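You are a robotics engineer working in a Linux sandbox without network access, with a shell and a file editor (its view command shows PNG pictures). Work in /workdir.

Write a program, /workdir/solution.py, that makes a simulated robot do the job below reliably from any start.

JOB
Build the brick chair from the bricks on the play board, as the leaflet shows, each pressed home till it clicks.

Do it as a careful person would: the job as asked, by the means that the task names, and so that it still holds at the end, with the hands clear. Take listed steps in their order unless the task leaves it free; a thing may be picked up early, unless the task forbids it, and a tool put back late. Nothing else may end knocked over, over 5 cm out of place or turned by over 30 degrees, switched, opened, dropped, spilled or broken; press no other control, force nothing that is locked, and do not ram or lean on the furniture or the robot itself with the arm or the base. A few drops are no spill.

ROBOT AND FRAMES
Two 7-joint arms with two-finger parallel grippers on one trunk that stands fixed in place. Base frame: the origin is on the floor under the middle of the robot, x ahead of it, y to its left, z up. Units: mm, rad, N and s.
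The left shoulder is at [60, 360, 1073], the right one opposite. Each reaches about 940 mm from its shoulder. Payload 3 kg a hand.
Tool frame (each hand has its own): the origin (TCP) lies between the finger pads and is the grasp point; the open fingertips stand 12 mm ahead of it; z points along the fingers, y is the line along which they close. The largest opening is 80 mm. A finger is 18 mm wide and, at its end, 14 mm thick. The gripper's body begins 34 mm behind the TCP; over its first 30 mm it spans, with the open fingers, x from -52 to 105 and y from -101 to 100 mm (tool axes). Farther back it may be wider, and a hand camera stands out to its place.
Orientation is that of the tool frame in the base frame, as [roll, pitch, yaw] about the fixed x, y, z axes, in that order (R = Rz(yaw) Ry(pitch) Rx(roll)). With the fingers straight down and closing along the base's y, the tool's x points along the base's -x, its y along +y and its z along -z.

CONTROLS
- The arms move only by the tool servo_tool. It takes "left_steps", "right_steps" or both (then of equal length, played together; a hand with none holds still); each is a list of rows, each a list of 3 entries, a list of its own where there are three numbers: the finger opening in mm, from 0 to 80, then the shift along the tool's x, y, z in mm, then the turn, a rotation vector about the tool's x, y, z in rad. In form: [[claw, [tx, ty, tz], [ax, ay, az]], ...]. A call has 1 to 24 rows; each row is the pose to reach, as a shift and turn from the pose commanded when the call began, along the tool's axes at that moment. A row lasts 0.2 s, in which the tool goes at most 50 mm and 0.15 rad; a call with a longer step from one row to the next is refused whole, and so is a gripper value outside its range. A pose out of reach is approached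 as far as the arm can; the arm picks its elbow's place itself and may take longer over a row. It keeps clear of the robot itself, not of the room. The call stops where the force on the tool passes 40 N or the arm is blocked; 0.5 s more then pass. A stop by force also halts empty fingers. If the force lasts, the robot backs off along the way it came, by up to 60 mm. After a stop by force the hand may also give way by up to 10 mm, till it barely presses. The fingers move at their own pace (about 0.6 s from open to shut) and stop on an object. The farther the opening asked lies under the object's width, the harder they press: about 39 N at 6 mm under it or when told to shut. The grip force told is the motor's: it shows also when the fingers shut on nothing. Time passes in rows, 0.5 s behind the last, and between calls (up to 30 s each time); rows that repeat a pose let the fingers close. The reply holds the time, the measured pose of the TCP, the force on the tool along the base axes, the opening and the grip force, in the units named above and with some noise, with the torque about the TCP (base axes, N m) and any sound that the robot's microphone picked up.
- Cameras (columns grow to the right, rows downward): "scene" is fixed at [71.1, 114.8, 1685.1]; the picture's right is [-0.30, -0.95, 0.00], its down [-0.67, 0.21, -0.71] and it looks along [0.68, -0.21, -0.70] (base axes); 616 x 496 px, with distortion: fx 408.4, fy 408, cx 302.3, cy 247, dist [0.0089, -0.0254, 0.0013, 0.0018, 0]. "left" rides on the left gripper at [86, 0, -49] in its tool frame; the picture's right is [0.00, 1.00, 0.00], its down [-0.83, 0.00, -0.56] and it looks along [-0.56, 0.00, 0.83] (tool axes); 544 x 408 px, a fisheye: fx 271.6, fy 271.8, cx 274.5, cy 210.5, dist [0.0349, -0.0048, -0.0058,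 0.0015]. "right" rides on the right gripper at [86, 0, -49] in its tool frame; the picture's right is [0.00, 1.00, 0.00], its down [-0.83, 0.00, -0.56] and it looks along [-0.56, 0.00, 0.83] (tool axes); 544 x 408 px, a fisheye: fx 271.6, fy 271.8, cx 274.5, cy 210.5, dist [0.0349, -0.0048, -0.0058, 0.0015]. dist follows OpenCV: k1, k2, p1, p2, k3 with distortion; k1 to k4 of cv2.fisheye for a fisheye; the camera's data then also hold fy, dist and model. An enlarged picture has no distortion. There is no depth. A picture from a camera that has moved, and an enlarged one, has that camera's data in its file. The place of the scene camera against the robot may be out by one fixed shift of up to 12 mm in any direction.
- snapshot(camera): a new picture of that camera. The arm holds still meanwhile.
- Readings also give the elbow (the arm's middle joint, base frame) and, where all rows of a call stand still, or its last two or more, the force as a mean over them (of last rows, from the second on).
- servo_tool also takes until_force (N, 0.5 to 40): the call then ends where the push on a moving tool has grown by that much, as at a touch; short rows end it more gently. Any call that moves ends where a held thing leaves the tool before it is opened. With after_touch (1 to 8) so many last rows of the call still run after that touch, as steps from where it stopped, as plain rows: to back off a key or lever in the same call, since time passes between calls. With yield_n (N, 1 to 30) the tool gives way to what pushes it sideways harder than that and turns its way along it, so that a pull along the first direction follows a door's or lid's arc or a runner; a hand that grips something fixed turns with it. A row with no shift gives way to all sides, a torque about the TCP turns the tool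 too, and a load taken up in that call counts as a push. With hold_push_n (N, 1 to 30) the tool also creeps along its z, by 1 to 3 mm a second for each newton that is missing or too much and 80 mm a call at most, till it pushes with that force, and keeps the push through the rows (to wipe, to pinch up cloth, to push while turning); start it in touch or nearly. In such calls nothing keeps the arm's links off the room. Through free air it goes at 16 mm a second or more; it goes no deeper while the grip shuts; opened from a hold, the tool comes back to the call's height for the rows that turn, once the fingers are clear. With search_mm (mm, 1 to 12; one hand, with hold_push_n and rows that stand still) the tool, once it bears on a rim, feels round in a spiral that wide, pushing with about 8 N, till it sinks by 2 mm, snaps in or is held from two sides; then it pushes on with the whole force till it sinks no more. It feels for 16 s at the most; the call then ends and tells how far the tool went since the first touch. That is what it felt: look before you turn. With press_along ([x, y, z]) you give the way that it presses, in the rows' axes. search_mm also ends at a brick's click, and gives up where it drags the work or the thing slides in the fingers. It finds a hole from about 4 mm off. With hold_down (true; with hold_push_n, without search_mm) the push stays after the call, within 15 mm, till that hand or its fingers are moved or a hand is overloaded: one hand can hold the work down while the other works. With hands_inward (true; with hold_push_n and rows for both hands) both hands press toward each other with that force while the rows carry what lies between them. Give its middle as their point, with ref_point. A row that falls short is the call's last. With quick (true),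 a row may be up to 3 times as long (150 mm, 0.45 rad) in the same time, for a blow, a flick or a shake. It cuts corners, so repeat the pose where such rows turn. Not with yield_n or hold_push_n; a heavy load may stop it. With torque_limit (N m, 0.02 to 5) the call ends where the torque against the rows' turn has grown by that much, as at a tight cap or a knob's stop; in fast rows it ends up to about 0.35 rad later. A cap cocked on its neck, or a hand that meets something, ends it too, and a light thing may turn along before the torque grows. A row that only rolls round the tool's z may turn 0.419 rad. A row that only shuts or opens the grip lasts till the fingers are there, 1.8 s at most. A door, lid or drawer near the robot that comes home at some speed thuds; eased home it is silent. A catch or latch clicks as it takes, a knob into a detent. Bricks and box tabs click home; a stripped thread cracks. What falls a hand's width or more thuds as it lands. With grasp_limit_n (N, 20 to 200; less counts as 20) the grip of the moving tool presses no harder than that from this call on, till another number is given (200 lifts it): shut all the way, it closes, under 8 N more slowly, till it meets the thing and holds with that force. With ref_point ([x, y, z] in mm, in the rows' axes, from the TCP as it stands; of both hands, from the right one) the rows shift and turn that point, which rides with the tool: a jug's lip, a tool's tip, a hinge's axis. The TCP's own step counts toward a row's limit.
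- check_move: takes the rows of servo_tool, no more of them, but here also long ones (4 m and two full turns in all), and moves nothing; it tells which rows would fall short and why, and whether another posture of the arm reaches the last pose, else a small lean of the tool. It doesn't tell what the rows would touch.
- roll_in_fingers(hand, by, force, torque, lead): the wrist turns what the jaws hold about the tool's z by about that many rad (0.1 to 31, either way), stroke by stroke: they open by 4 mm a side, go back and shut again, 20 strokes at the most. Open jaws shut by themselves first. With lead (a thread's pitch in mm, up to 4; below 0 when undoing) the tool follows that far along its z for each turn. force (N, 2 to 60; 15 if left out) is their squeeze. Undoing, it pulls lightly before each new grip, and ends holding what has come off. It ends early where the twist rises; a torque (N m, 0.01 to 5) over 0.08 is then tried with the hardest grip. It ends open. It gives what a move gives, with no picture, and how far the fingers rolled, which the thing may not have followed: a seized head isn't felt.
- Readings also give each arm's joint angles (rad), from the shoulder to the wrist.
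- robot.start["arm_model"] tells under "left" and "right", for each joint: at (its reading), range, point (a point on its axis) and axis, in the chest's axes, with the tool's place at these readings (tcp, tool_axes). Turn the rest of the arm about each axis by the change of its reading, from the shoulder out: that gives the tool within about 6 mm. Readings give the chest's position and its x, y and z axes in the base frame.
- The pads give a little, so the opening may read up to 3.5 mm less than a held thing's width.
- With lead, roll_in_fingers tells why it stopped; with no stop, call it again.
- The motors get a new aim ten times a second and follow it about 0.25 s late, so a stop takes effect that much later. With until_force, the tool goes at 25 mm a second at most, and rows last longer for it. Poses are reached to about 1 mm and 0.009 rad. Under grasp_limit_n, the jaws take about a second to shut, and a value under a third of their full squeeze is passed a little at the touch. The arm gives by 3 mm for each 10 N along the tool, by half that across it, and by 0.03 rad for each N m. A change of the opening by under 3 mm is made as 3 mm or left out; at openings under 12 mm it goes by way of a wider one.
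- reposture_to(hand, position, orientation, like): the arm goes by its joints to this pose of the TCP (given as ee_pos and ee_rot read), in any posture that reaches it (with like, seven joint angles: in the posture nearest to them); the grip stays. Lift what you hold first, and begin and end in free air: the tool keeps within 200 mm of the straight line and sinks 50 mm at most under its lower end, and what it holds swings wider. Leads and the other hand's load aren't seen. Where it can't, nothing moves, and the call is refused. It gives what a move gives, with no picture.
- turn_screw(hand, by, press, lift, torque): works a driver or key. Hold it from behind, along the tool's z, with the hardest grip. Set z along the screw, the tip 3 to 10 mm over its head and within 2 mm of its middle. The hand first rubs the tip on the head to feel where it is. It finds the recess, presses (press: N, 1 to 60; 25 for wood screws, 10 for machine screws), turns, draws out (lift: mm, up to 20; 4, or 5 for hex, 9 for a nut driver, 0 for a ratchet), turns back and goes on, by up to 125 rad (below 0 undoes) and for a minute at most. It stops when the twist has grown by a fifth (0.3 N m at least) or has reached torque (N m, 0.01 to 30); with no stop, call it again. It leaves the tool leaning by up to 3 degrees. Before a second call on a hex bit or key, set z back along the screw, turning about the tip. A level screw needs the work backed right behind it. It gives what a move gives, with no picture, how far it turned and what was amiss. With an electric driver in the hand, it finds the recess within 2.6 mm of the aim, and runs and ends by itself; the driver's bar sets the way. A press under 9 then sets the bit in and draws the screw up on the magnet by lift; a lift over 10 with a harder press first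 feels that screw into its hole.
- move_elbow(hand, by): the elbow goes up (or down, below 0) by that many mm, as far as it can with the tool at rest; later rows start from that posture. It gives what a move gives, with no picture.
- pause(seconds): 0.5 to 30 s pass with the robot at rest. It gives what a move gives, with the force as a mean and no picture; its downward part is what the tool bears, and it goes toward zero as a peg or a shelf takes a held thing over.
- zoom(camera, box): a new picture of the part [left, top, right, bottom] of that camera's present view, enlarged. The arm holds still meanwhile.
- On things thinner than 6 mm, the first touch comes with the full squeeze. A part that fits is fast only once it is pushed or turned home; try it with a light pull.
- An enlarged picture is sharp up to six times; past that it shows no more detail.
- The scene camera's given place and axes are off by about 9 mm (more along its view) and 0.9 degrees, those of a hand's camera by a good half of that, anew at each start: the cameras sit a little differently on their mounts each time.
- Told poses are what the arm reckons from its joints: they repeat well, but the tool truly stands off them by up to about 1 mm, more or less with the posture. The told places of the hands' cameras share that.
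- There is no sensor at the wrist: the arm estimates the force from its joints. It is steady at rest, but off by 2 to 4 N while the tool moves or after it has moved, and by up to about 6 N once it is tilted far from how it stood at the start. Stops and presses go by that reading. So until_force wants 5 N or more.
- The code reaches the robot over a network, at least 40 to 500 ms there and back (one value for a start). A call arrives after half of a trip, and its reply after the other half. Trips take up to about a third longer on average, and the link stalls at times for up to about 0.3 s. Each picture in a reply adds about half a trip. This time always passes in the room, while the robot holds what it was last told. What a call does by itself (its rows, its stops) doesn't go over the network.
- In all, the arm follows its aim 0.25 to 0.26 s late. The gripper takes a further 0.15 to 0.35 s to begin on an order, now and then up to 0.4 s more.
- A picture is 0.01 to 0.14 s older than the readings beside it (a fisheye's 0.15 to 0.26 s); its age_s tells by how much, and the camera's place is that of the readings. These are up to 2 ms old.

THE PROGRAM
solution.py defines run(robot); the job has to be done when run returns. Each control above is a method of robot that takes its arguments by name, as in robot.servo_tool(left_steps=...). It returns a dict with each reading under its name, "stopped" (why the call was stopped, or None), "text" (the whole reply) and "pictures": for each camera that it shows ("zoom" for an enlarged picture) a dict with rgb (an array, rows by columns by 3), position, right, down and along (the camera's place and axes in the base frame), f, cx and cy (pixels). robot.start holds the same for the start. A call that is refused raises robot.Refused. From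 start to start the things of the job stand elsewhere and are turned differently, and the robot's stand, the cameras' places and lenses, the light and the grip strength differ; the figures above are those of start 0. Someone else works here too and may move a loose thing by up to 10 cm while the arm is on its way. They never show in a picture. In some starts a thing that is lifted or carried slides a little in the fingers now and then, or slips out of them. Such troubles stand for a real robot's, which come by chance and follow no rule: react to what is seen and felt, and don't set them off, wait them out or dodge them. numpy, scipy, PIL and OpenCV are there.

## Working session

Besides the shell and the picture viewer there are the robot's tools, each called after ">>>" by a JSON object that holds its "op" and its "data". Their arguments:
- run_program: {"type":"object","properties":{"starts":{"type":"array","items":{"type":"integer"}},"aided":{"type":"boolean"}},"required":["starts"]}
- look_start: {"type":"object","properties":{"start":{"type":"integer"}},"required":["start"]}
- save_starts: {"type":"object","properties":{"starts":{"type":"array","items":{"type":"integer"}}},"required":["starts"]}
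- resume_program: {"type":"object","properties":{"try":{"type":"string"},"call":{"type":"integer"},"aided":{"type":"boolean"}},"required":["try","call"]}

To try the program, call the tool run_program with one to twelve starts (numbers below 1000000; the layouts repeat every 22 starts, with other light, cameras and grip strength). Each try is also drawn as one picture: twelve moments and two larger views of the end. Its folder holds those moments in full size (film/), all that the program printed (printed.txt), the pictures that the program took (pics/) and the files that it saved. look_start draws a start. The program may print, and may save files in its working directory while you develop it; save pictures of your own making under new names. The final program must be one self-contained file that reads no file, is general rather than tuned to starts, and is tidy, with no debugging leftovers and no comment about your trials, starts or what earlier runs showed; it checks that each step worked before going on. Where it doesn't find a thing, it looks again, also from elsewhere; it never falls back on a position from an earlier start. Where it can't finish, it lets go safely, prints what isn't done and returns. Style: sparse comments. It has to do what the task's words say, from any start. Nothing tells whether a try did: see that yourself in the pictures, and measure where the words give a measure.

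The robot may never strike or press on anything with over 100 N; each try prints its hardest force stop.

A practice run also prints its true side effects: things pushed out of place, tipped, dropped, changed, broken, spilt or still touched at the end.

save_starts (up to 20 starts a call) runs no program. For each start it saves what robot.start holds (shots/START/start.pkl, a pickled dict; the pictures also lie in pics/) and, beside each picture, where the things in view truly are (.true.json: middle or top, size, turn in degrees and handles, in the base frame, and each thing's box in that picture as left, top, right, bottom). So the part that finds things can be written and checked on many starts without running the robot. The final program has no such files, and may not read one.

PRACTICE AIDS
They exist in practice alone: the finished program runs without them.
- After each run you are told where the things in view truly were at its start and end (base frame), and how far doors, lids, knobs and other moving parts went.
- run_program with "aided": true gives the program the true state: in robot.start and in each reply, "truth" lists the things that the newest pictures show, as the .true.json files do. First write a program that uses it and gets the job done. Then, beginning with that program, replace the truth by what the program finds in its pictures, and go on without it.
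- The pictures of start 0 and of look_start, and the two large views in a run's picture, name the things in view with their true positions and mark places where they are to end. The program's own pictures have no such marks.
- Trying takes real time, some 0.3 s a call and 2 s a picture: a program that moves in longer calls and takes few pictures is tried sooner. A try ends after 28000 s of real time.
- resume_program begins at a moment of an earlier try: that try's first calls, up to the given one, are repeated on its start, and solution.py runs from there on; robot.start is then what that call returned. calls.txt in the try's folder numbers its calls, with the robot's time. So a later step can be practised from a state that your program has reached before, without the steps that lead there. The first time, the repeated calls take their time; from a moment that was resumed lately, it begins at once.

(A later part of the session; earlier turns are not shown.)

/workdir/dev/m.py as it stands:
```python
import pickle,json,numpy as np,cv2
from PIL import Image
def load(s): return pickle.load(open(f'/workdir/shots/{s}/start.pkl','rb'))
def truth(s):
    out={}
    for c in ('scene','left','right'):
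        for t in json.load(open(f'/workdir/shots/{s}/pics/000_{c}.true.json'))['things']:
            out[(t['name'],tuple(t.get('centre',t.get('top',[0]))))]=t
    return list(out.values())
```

View /workdir/v/sc0.png

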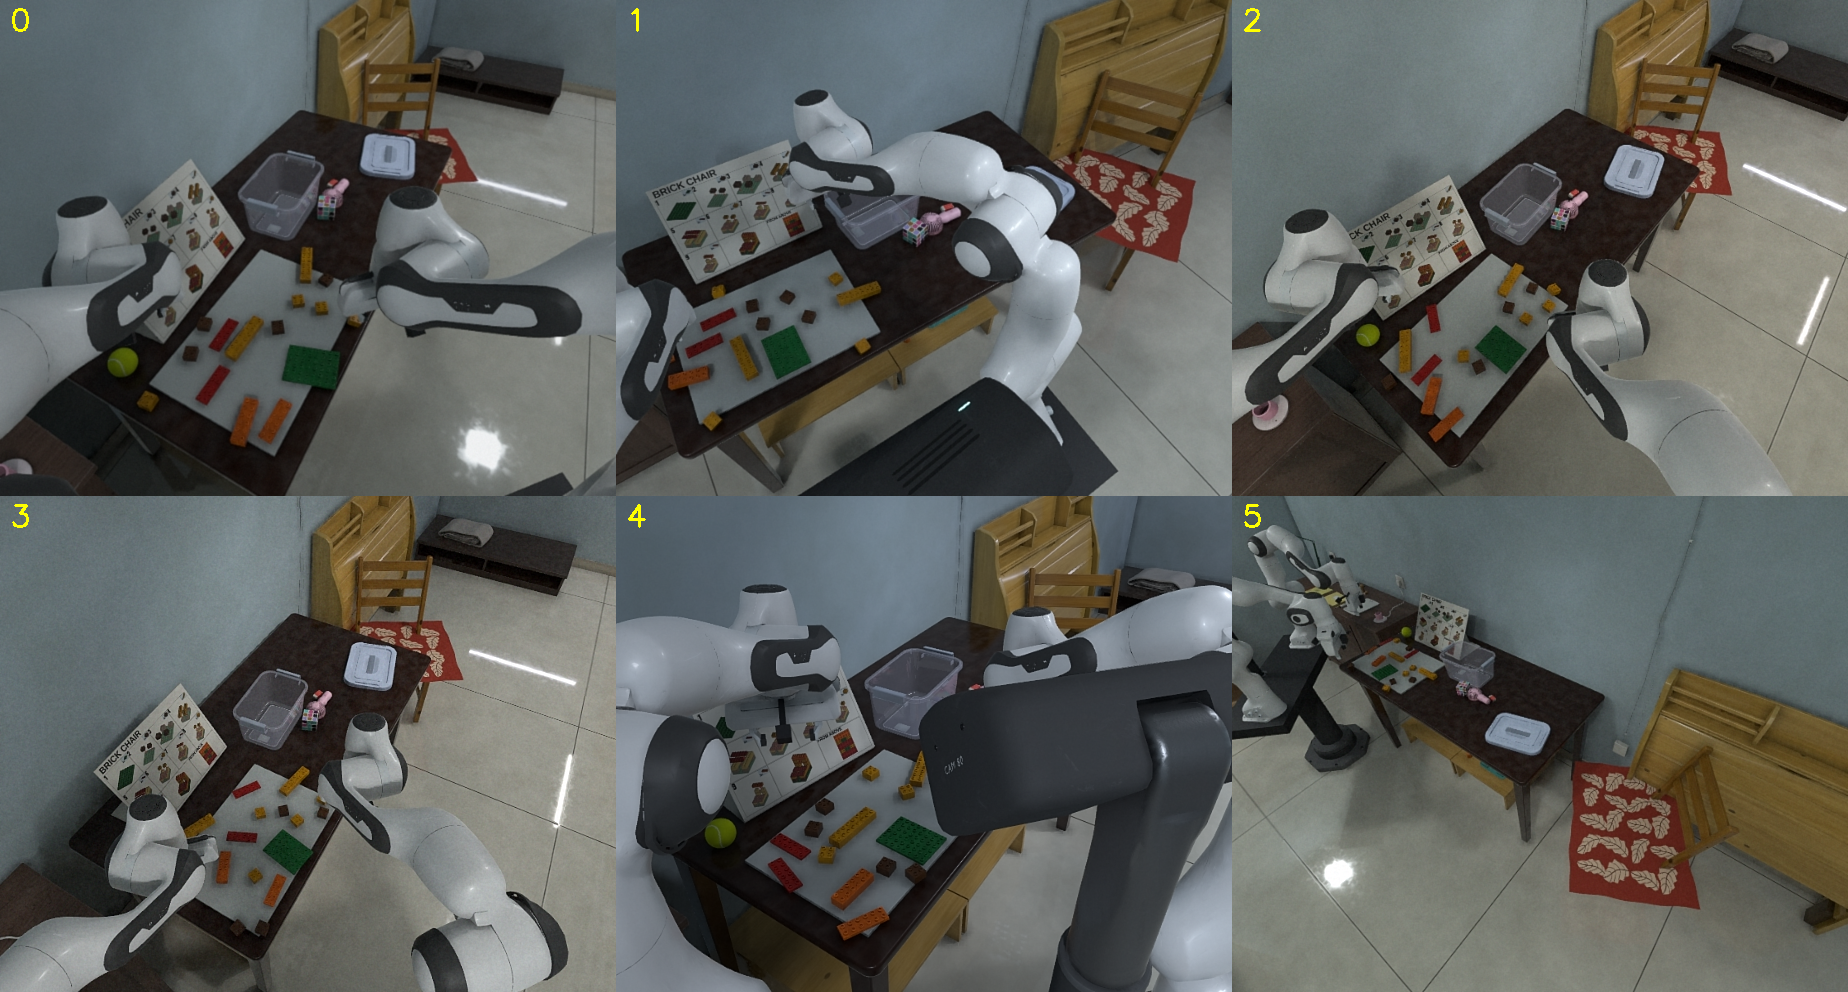

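View /workdir/v/sc1.png

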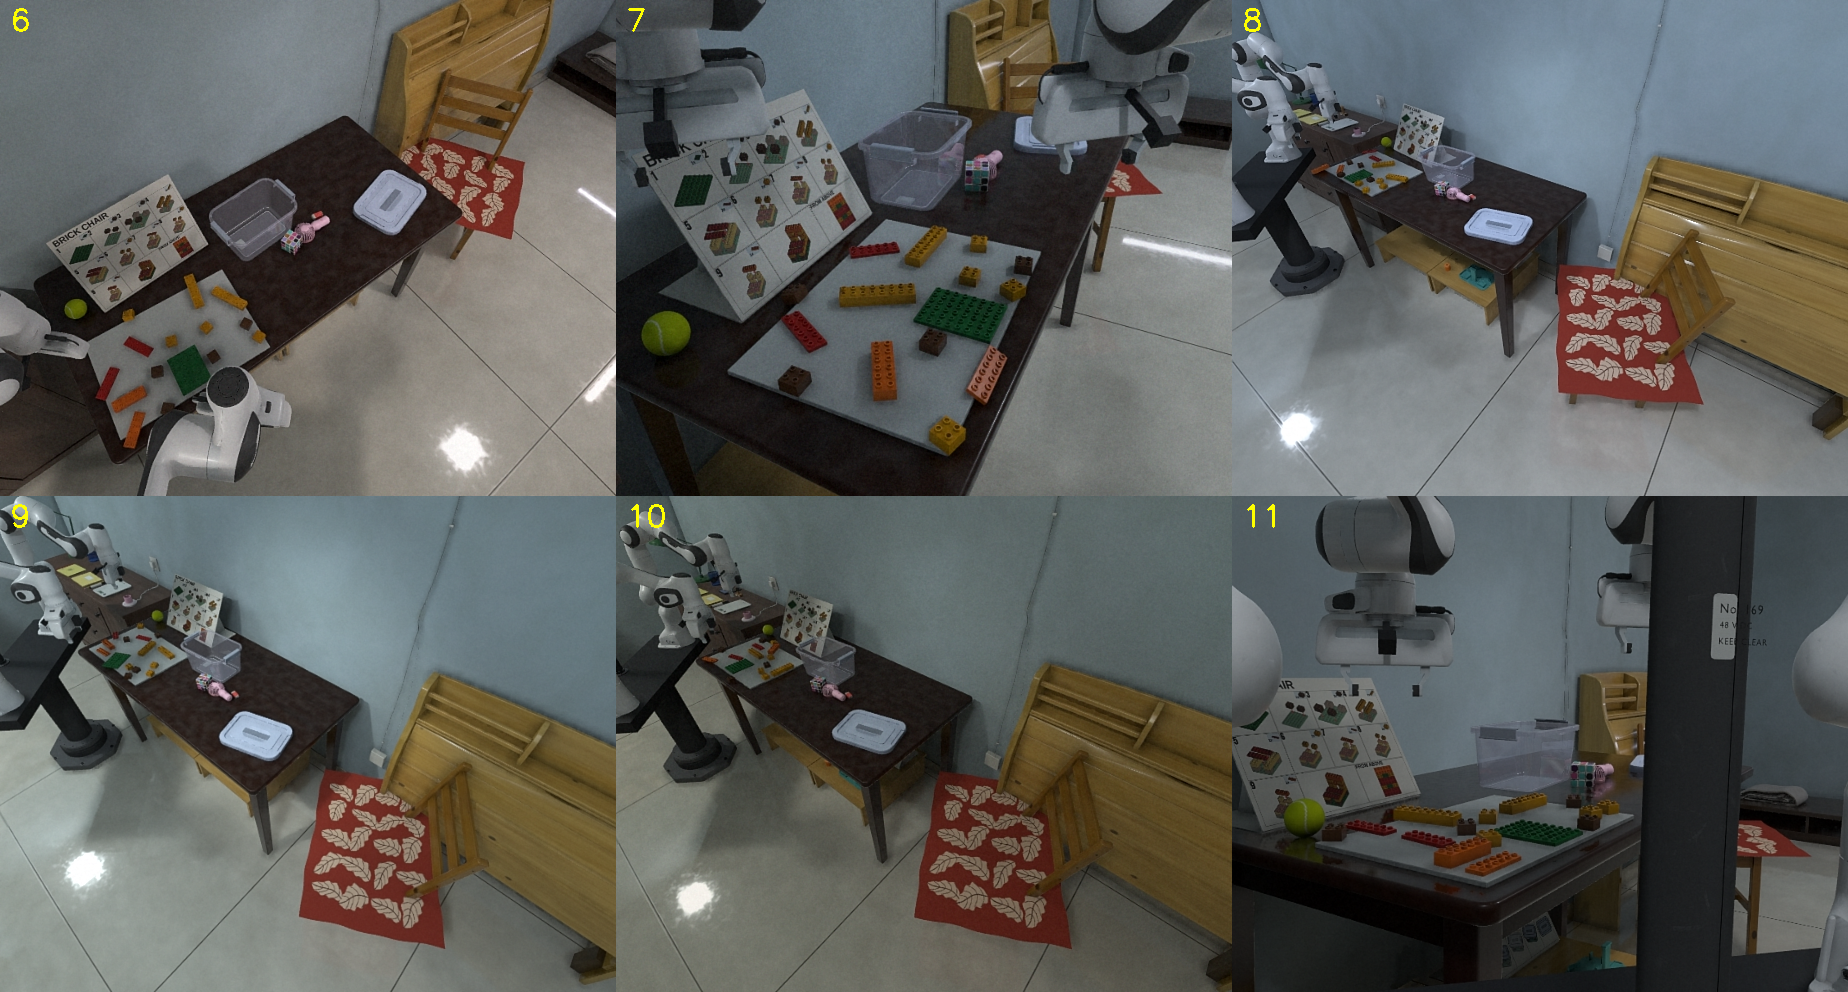

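View /workdir/v/sc2.png

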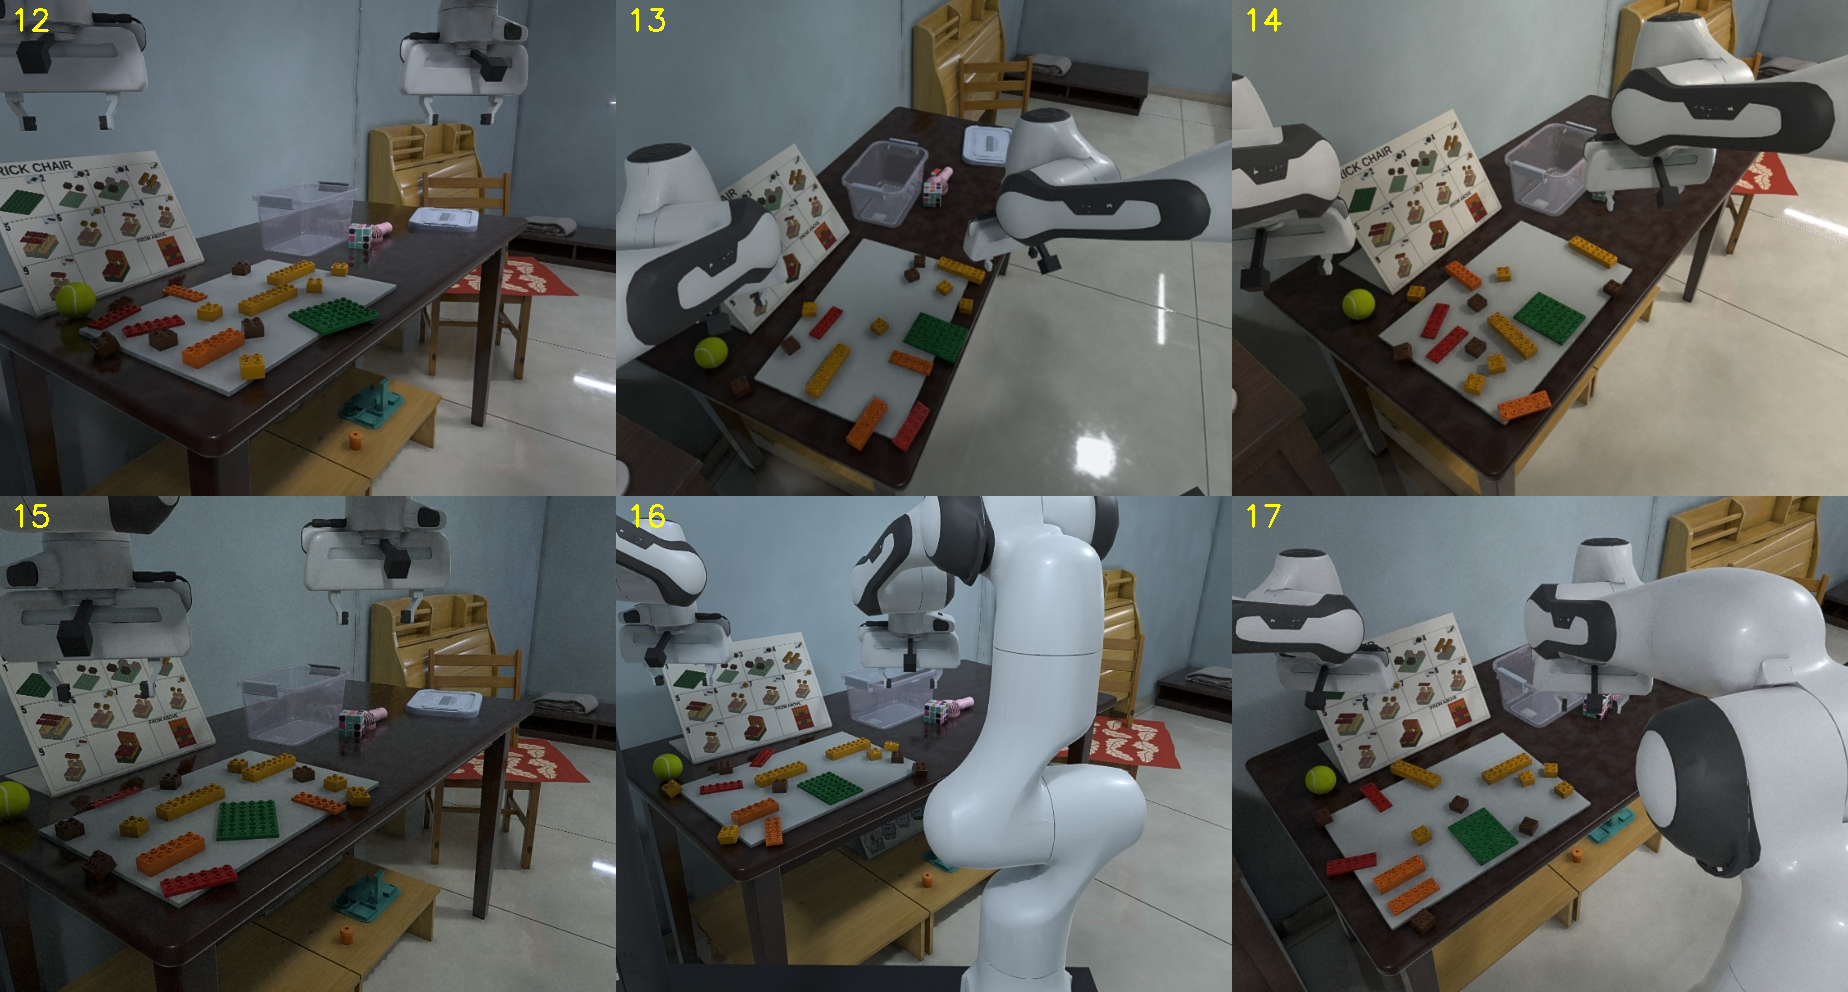

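View /workdir/v/sc3.png

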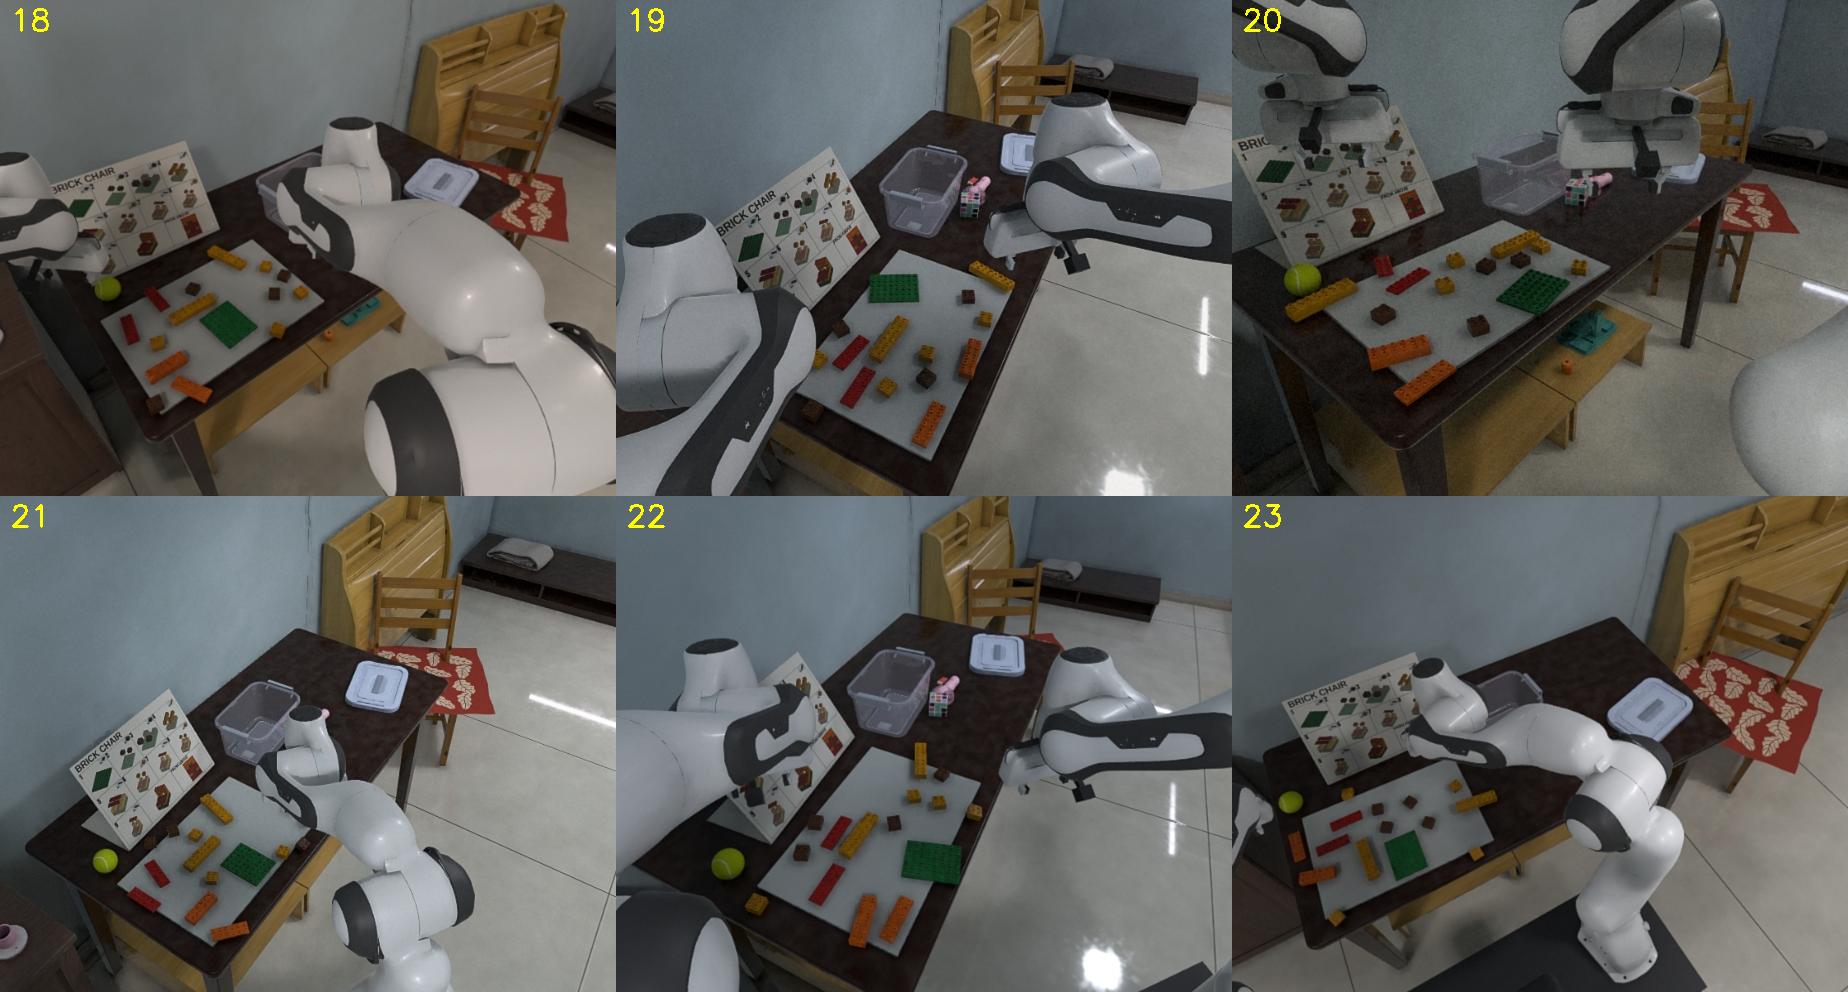

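```bash
cd /workdir; python3 -c "
import sys;sys.path.insert(0,'dev')
from m import *
def sh(n): return n.replace('two-by-','2x').replace('building ','').replace('two','2').replace('six','6').replace('eight','8')
allp=[]
for s in range(22):
    T=truth(s)
    print(s,'; '.join(f\"{sh(t['name'])} {t['centre']} y{t['yaw']} t{t['tilt']} {t['foot_top_z']}\" for t in T if ('brick' in t['name'] or 'plate' in t['name']) and (t['tilt']>0 or t['foot_top_z'][0]!=789)))
    P=np.array([t['centre'] for t in T if 'brick' in t['name'] or 'plate' in t['name']]); print('     range',P.min(0),P.max(0), [ (t['name'],t['centre'],t['size'],t['yaw']) for t in T if not('brick' in t['name'] or 'plate' in t['name'])])
"
cat > solution.py <<'E'
import numpy as np
from PIL import Image
def run(robot):
    for i,b in enumerate([[0,145,220,320],[0,170,100,250],[70,160,170,240],[0,210,110,290],[90,200,200,280],[10,245,110,320],[85,225,200,305]]):
        r=robot.zoom(camera='scene',box=b)
        print(r['text'])
        print({k:(v if k!='rgb' else v.shape) for k,v in r['pictures']['zoom'].items()})
E
```

```text
0 yellow 2x2 brick [560.0, 330.0, 792.0] y141.0 t0 [780.0, 803.0]; yellow 2x2 brick [627.0, -203.0, 796.0] y-116.0 t19 [780.0, 812.0]
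     range [ 432. -203.  792.] [844. 330. 801.] [('tennis ball', [664.0, 378.0, 813.0], [66.0, 66.0, 66.0], -45.0)]
1 yellow 2x8 brick [547.0, -191.0, 801.0] y86.0 t8 [780.0, 821.0]; yellow 2x2 brick [393.0, -121.0, 796.0] y-84.0 t18 [780.0, 812.0]; yellow 2x2 brick [410.0, 283.0, 797.0] y20.0 t18 [780.0, 815.0]; orange 2x6 plate [678.0, 338.0, 785.0] y0.0 t0 [780.0, 791.0]; yellow 2x2 brick [774.0, 155.0, 797.0] y-103.0 t19 [780.0, 813.0]Traceback (most recent call last):
  File "<string>", line 9, in <module>
    P=np.array([t['centre'] for t in T if 'brick' in t['name'] or 'plate' in t['name']]); print('     range',P.min(0),P.max(0), [ (t['name'],t['centre'],t['size'],t['yaw']) for t in T if not('brick' in t['name'] or 'plate' in t['name'])])
                                                                                                                                                         ~^^^^^^^^
KeyError: 'size'
```

>>> {"op": "run_program", "data": {"starts": [12]}}

```text
start 12: the program ran to its end; ended at 1 s after 7 calls; force stops 0; side effects: none; picture: runs/003_start12/film.png
truly, at the start (base frame, mm): green base plate middle [611.0, -65.0, 794.0], turned -153.0 degrees; brown two-by-two brick middle [548.0, 216.0, 801.0], turned -143.0 degrees; brown two-by-two brick middle [565.0, 78.0, 801.0], turned 7.0 degrees; brown two-by-two brick middle [553.0, 304.0, 796.0], turned 123.0 degrees; brown two-by-two brick middle [887.0, 84.0, 801.0], turned -28.0 degrees; yellow two-by-eight brick middle [838.0, -22.0, 801.0], turned 134.0 degrees; yellow two-by-eight brick middle [690.0, 41.0, 801.0], turned -48.0 degrees; red two-by-six building plate middle [616.0, 239.0, 794.0], turned -66.0 degrees; red two-by-six building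 plate middle [669.0, 310.0, 794.0], turned -33.0 degrees; yellow two-by-two brick middle [842.0, -128.0, 801.0], turned 65.0 degrees; yellow two-by-two brick middle [438.0, 87.0, 801.0], turned -87.0 degrees; orange two-by-six building plate middle [766.0, 199.0, 794.0], turned -134.0 degrees; yellow two-by-two brick middle [645.0, 147.0, 801.0], turned -125.0 degrees; yellow two-by-two brick middle [748.0, -56.0, 801.0], turned -104.0 degrees; orange two-by-six brick middle [506.0, 138.0, 801.0], turned -46.0 degrees; tennis ball middle [709.0, 384.0, 813.0], turned -39.0 degrees
truly, at the end (base frame, mm): green base plate middle [611.0, -65.0, 794.0], turned -153.0 degrees; brown two-by-two brick middle [548.0, 216.0, 801.0], turned -143.0 degrees; brown two-by-two brick middle [565.0, 78.0, 801.0], turned 7.0 degrees; brown two-by-two brick middle [553.0, 304.0, 796.0], turned 123.0 degrees; brown two-by-two brick middle [887.0, 84.0, 801.0], turned -28.0 degrees; yellow two-by-eight brick middle [838.0, -22.0, 801.0], turned 134.0 degrees; yellow two-by-eight brick middle [690.0, 41.0, 801.0], turned -48.0 degrees; red two-by-six building plate middle [616.0, 239.0, 794.0], turned -66.0 degrees; red two-by-six building plate middle [669.0, 310.0, 794.0], turned -33.0 degrees; yellow two-by-two brick middle [842.0, -128.0, 801.0], turned 65.0 degrees; yellow two-by-two brick middle [438.0, 87.0, 801.0], turned -87.0 degrees; orange two-by-six building plate middle [766.0, 199.0, 794.0], turned -134.0 degrees; yellow two-by-two brick middle [645.0, 147.0, 801.0], turned -125.0 degrees; yellow two-by-two brick middle [748.0, -56.0, 801.0], turned -104.0 degrees; orange two-by-six brick middle [506.0, 138.0, 801.0], turned -46.0 degrees; tennis ball middle [709.0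, 384.0, 813.0], turned -39.0 degrees
2.78 times; it has an f, cx and cy of its own
{'position': array([-175.8,  115.1, 1140.9]), 'right': array([-0.1542, -0.988 ,  0.    ]), 'down': array([-0.2509,  0.0392, -0.9672]), 'along': array([ 0.9556, -0.1492, -0.2539]), 'f': 1401.2, 'cx': 845.1, 'cy': 291.5, 'age_s': 0.049, 'rgb': (500, 616, 3)}
6.11 times; it has an f, cx and cy of its own
{'position': array([-175.8,  115.1, 1140.9]), 'right': array([-0.1542, -0.988 ,  0.    ]), 'down': array([-0.2509,  0.0392, -0.9672]), 'along': array([ 0.9556, -0.1492, -0.2539]), 'f': 3073.7, 'cx': 1853.0, 'cy': 478.0, 'age_s': 0.052, 'rgb': (500, 616, 3)}
6.14 times; it has an f, cx and cy of its own
{'position': array([-175.8,  115.1, 1140.9]), 'right': array([-0.1542, -0.988 ,  0.    ]), 'down': array([-0.2509,  0.0392, -0.9672]), 'along': array([ 0.9556, -0.1492, -0.2539]), 'f': 3088.9, 'cx': 1428.4, 'cy': 539.9, 'age_s': 0.025, 'rgb': (500, 616, 3)}
5.55 times; it has an f, cx and cy of its own
{'position': array([-175.8,  115.1, 1140.9]), 'right': array([-0.1542, -0.988 ,  0.    ]), 'down': array([-0.2509,  0.0392, -0.9672]), 'along': array([ 0.9556, -0.1492, -0.2539]), 'f': 2796.1, 'cx': 1685.2, 'cy': 234.8, 'age_s': 0.028, 'rgb': (500, 616, 3)}
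5.58 times; it has an f, cx and cy of its own
{'position': array([-175.8,  115.1, 1140.9]), 'right': array([-0.1542, -0.988 ,  0.    ]), 'down': array([-0.2509,  0.0392, -0.9672]), 'along': array([ 0.9556, -0.1492, -0.2539]), 'f': 2810.8, 'cx': 1187.5, 'cy': 289.7, 'age_s': 0.045, 'rgb': (500, 616, 3)}
6.12 times; it has an f, cx and cy of its own
{'position': array([-175.8,  115.1, 1140.9]), 'right': array([-0.1542, -0.988 ,  0.    ]), 'down': array([-0.2509,  0.0392, -0.9672]), 'along': array([ 0.9556, -0.1492, -0.2539]), 'f': 3081.3, 'cx': 1794.2, 'cy': 33.6, 'age_s': 0.048, 'rgb': (500, 616, 3)}
5.34 times; it has an f, cx and cy of its own
{'position': array([-175.8,  115.1, 1140.9]), 'right': array([-0.1542, -0.988 ,  0.    ]), 'down': array([-0.2509,  0.0392, -0.9672]), 'along': array([ 0.9556, -0.1492, -0.2539]), 'f': 2689.7, 'cx': 1162.9, 'cy': 154.4, 'age_s': 0.041, 'rgb': (500, 616, 3)}
```

```bash
cd /workdir; ls -R runs/003_start12; cat runs/003_start12/calls.txt; python3 -c "
import sys;sys.path.insert(0,'dev')
from m import *
import glob
fs=sorted(glob.glob('runs/003_start12/pics/*zoom*.png'))
ims=[np.array(Image.open(f).convert('RGB')) for f in fs[1:]]
im=np.vstack([np.hstack(ims[:3]),np.hstack(ims[3:6])])
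im=np.clip(im*1.6,0,255).astype('uint8')
Image.fromarray(im).save('v/a.png')
def sh(n): return n.replace('two-by-','2x').replace('building ','').replace('two','2').replace('six','6').replace('eight','8')
for s in range(22):
    T=truth(s)
    print(s,'; '.join(f\"{sh(t['name'])} {t['centre'][:2]} t{t['tilt']} {t['foot_top_z']}\" for t in T if ('brick' in t['name'] or 'plate' in t['name']) and (t['tilt']>0 or t['foot_top_z'][0]!=789)))
    P=np.array([t['centre'] for t in T if 'brick' in t['name'] or 'plate' in t['name']]); print('     range',P.min(0),P.max(0), [ (t['name'],t.get('centre'),t.get('size'),t.get('yaw')) for t in T if 'board' in t['name']])
"
```

```text
runs/003_start12:
calls.txt
film
film.png
pics
printed.txt
solution.py

runs/003_start12/film:
00_0s.png
01_0s.png
02_0s.png
03_0s.png
04_0s.png
05_0s.png
06_1s.png
07_1s.png
08_1s.png
09_1s.png
10_1s.png
11_1s.png

runs/003_start12/pics:
000_left.json
000_left.png
000_right.json
000_right.png
000_scene.json
000_scene.png
001_zoom.json
001_zoom.png
002_zoom.json
002_zoom.png
003_zoom.json
003_zoom.png
004_zoom.json
004_zoom.png
005_zoom.json
005_zoom.png
006_zoom.json
006_zoom.png
007_zoom.json
007_zoom.png
1 0.1 s zoom
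2 0.3 s zoom
3 0.4 s zoom
4 0.6 s zoom
5 0.7 s zoom
6 0.9 s zoom
7 1.1 s zoom
0 yellow 2x2 brick [560.0, 330.0] t0 [780.0, 803.0]; yellow 2x2 brick [627.0, -203.0] t19 [780.0, 812.0]
     range [ 432. -203.  792.] [844. 330. 801.] []
1 yellow 2x8 brick [547.0, -191.0] t8 [780.0, 821.0]; yellow 2x2 brick [393.0, -121.0] t18 [780.0, 812.0]; yellow 2x2 brick [410.0, 283.0] t18 [780.0, 815.0]; orange 2x6 plate [678.0, 338.0] t0 [780.0, 791.0]; yellow 2x2 brick [774.0, 155.0] t19 [780.0, 813.0]
     range [ 393. -191.  785.] [774. 338. 801.] []
2 brown 2x2 brick [552.0, 257.0] t0 [780.0, 803.0]; yellow 2x2 brick [806.0, -256.0] t23 [780.0, 814.0]
     range [ 423. -256.  792.] [855. 257. 801.] []
3 brown 2x2 brick [445.0, -3.0] t19 [780.0, 815.0]; yellow 2x8 brick [789.0, 68.0] t9 [780.0, 816.0]
     range [ 424. -361.  794.] [896.  68. 801.] []
4 
     range [ 376. -156.  794.] [827. 252. 801.] []
5 brown 2x2 brick [446.0, -80.0] t16 [780.0, 815.0]; red 2x6 plate [614.0, 175.0] t14 [780.0, 802.0]; orange 2x6 plate [533.0, 81.0] t14 [780.0, 806.0]; yellow 2x2 brick [699.0, -334.0] t18 [780.0, 812.0]
     range [ 446. -334.  791.] [921. 175. 801.] []
6 yellow 2x2 brick [782.0, 147.0] t21 [780.0, 816.0]
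     range [ 448. -300.  794.] [897. 147. 801.] [('play board', [707.0, -41.0, 784.0], [500.0, 340.0, 9.0], -49.0)]
7 brown 2x2 brick [770.0, 169.0] t20 [780.0, 813.0]; orange 2x6 plate [497.0, -68.0] t28 [780.0, 805.0]
     range [ 412. -241.  793.] [868. 191. 801.] []
8 red 2x6 plate [616.0, 214.0] t10 [780.0, 808.0]; orange 2x6 brick [375.0, 2.0] t16 [780.0, 814.0]
     range [ 375. -315.  794.] [841. 214. 801.] [('play board', [687.0, -63.0, 784.0], [500.0, 340.0, 9.0], -48.0)]
9 red 2x6 plate [470.0, 154.0] t9 [780.0, 807.0]
     range [ 452. -259.  793.] [813. 236. 801.] []
10 brown 2x2 brick [581.0, -228.0] t0 [780.0, 803.0]; yellow 2x2 brick [717.0, 164.0] t22 [780.0, 813.0]
     range [ 388. -237.  792.] [839. 199. 801.] []
11 
     range [ 407. -288.  794.] [779. 230. 801.] []
12 brown 2x2 brick [553.0, 304.0] t20 [780.0, 813.0]
     range [ 438. -128.  794.] [887. 310. 801.] []
13 brown 2x2 brick [655.0, 288.0] t0 [780.0, 803.0]; red 2x6 plate [448.0, -21.0] t18 [780.0, 800.0]; yellow 2x2 brick [683.0, -255.0] t0 [780.0, 803.0]
     range [ 448. -293.  790.] [865. 288. 801.] []
14 brown 2x2 brick [612.0, 267.0] t23 [780.0, 819.0]; orange 2x6 plate [467.0, 39.0] t11 [780.0, 806.0]; yellow 2x2 brick [785.0, 249.0] t0 [780.0, 803.0]
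     range [ 467. -199.  792.] [864. 267. 801.] []
15 brown 2x2 brick [522.0, 286.0] t22 [780.0, 813.0]; red 2x6 plate [775.0, 314.0] t20 [780.0, 802.0]; yellow 2x2 brick [697.0, -122.0] t16 [780.0, 815.0]
     range [ 466. -122.  791.] [884. 352. 801.] [('play board', [721.0, 113.0, 784.0], [500.0, 340.0, 9.0], -45.0)]
16 brown 2x2 brick [748.0, -231.0] t17 [780.0, 815.0]; yellow 2x2 brick [889.0, -154.0] t18 [780.0, 815.0]; yellow 2x2 brick [448.0, 149.0] t14 [780.0, 814.0]; yellow 2x2 brick [640.0, 342.0] t22 [780.0, 814.0]
     range [ 448. -231.  794.] [889. 342. 801.] []
17 brown 2x2 brick [599.0, 330.0] t1 [789.0, 813.0]; brown 2x2 brick [371.0, 56.0] t0 [780.0, 803.0]
     range [ 371. -195.  792.] [787. 330. 801.] []
18 
     range [ 422. -105.  794.] [900. 326. 801.] []
19 brown 2x2 brick [627.0, 190.0] t0 [780.0, 803.0]; yellow 2x8 brick [867.0, -323.0] t12 [780.0, 817.0]
     range [ 528. -323.  792.] [907. 190. 801.] []
20 red 2x6 plate [767.0, 164.0] t8 [780.0, 804.0]
     range [ 411. -254.  792.] [825. 255. 801.] []
21 brown 2x2 brick [785.0, 102.0] t14 [780.0, 814.0]; brown 2x2 brick [689.0, -333.0] t18 [780.0, 812.0]; orange 2x6 plate [455.0, -90.0] t10 [780.0, 805.0]
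     range [ 455. -363.  792.] [874. 124. 801.] []
```

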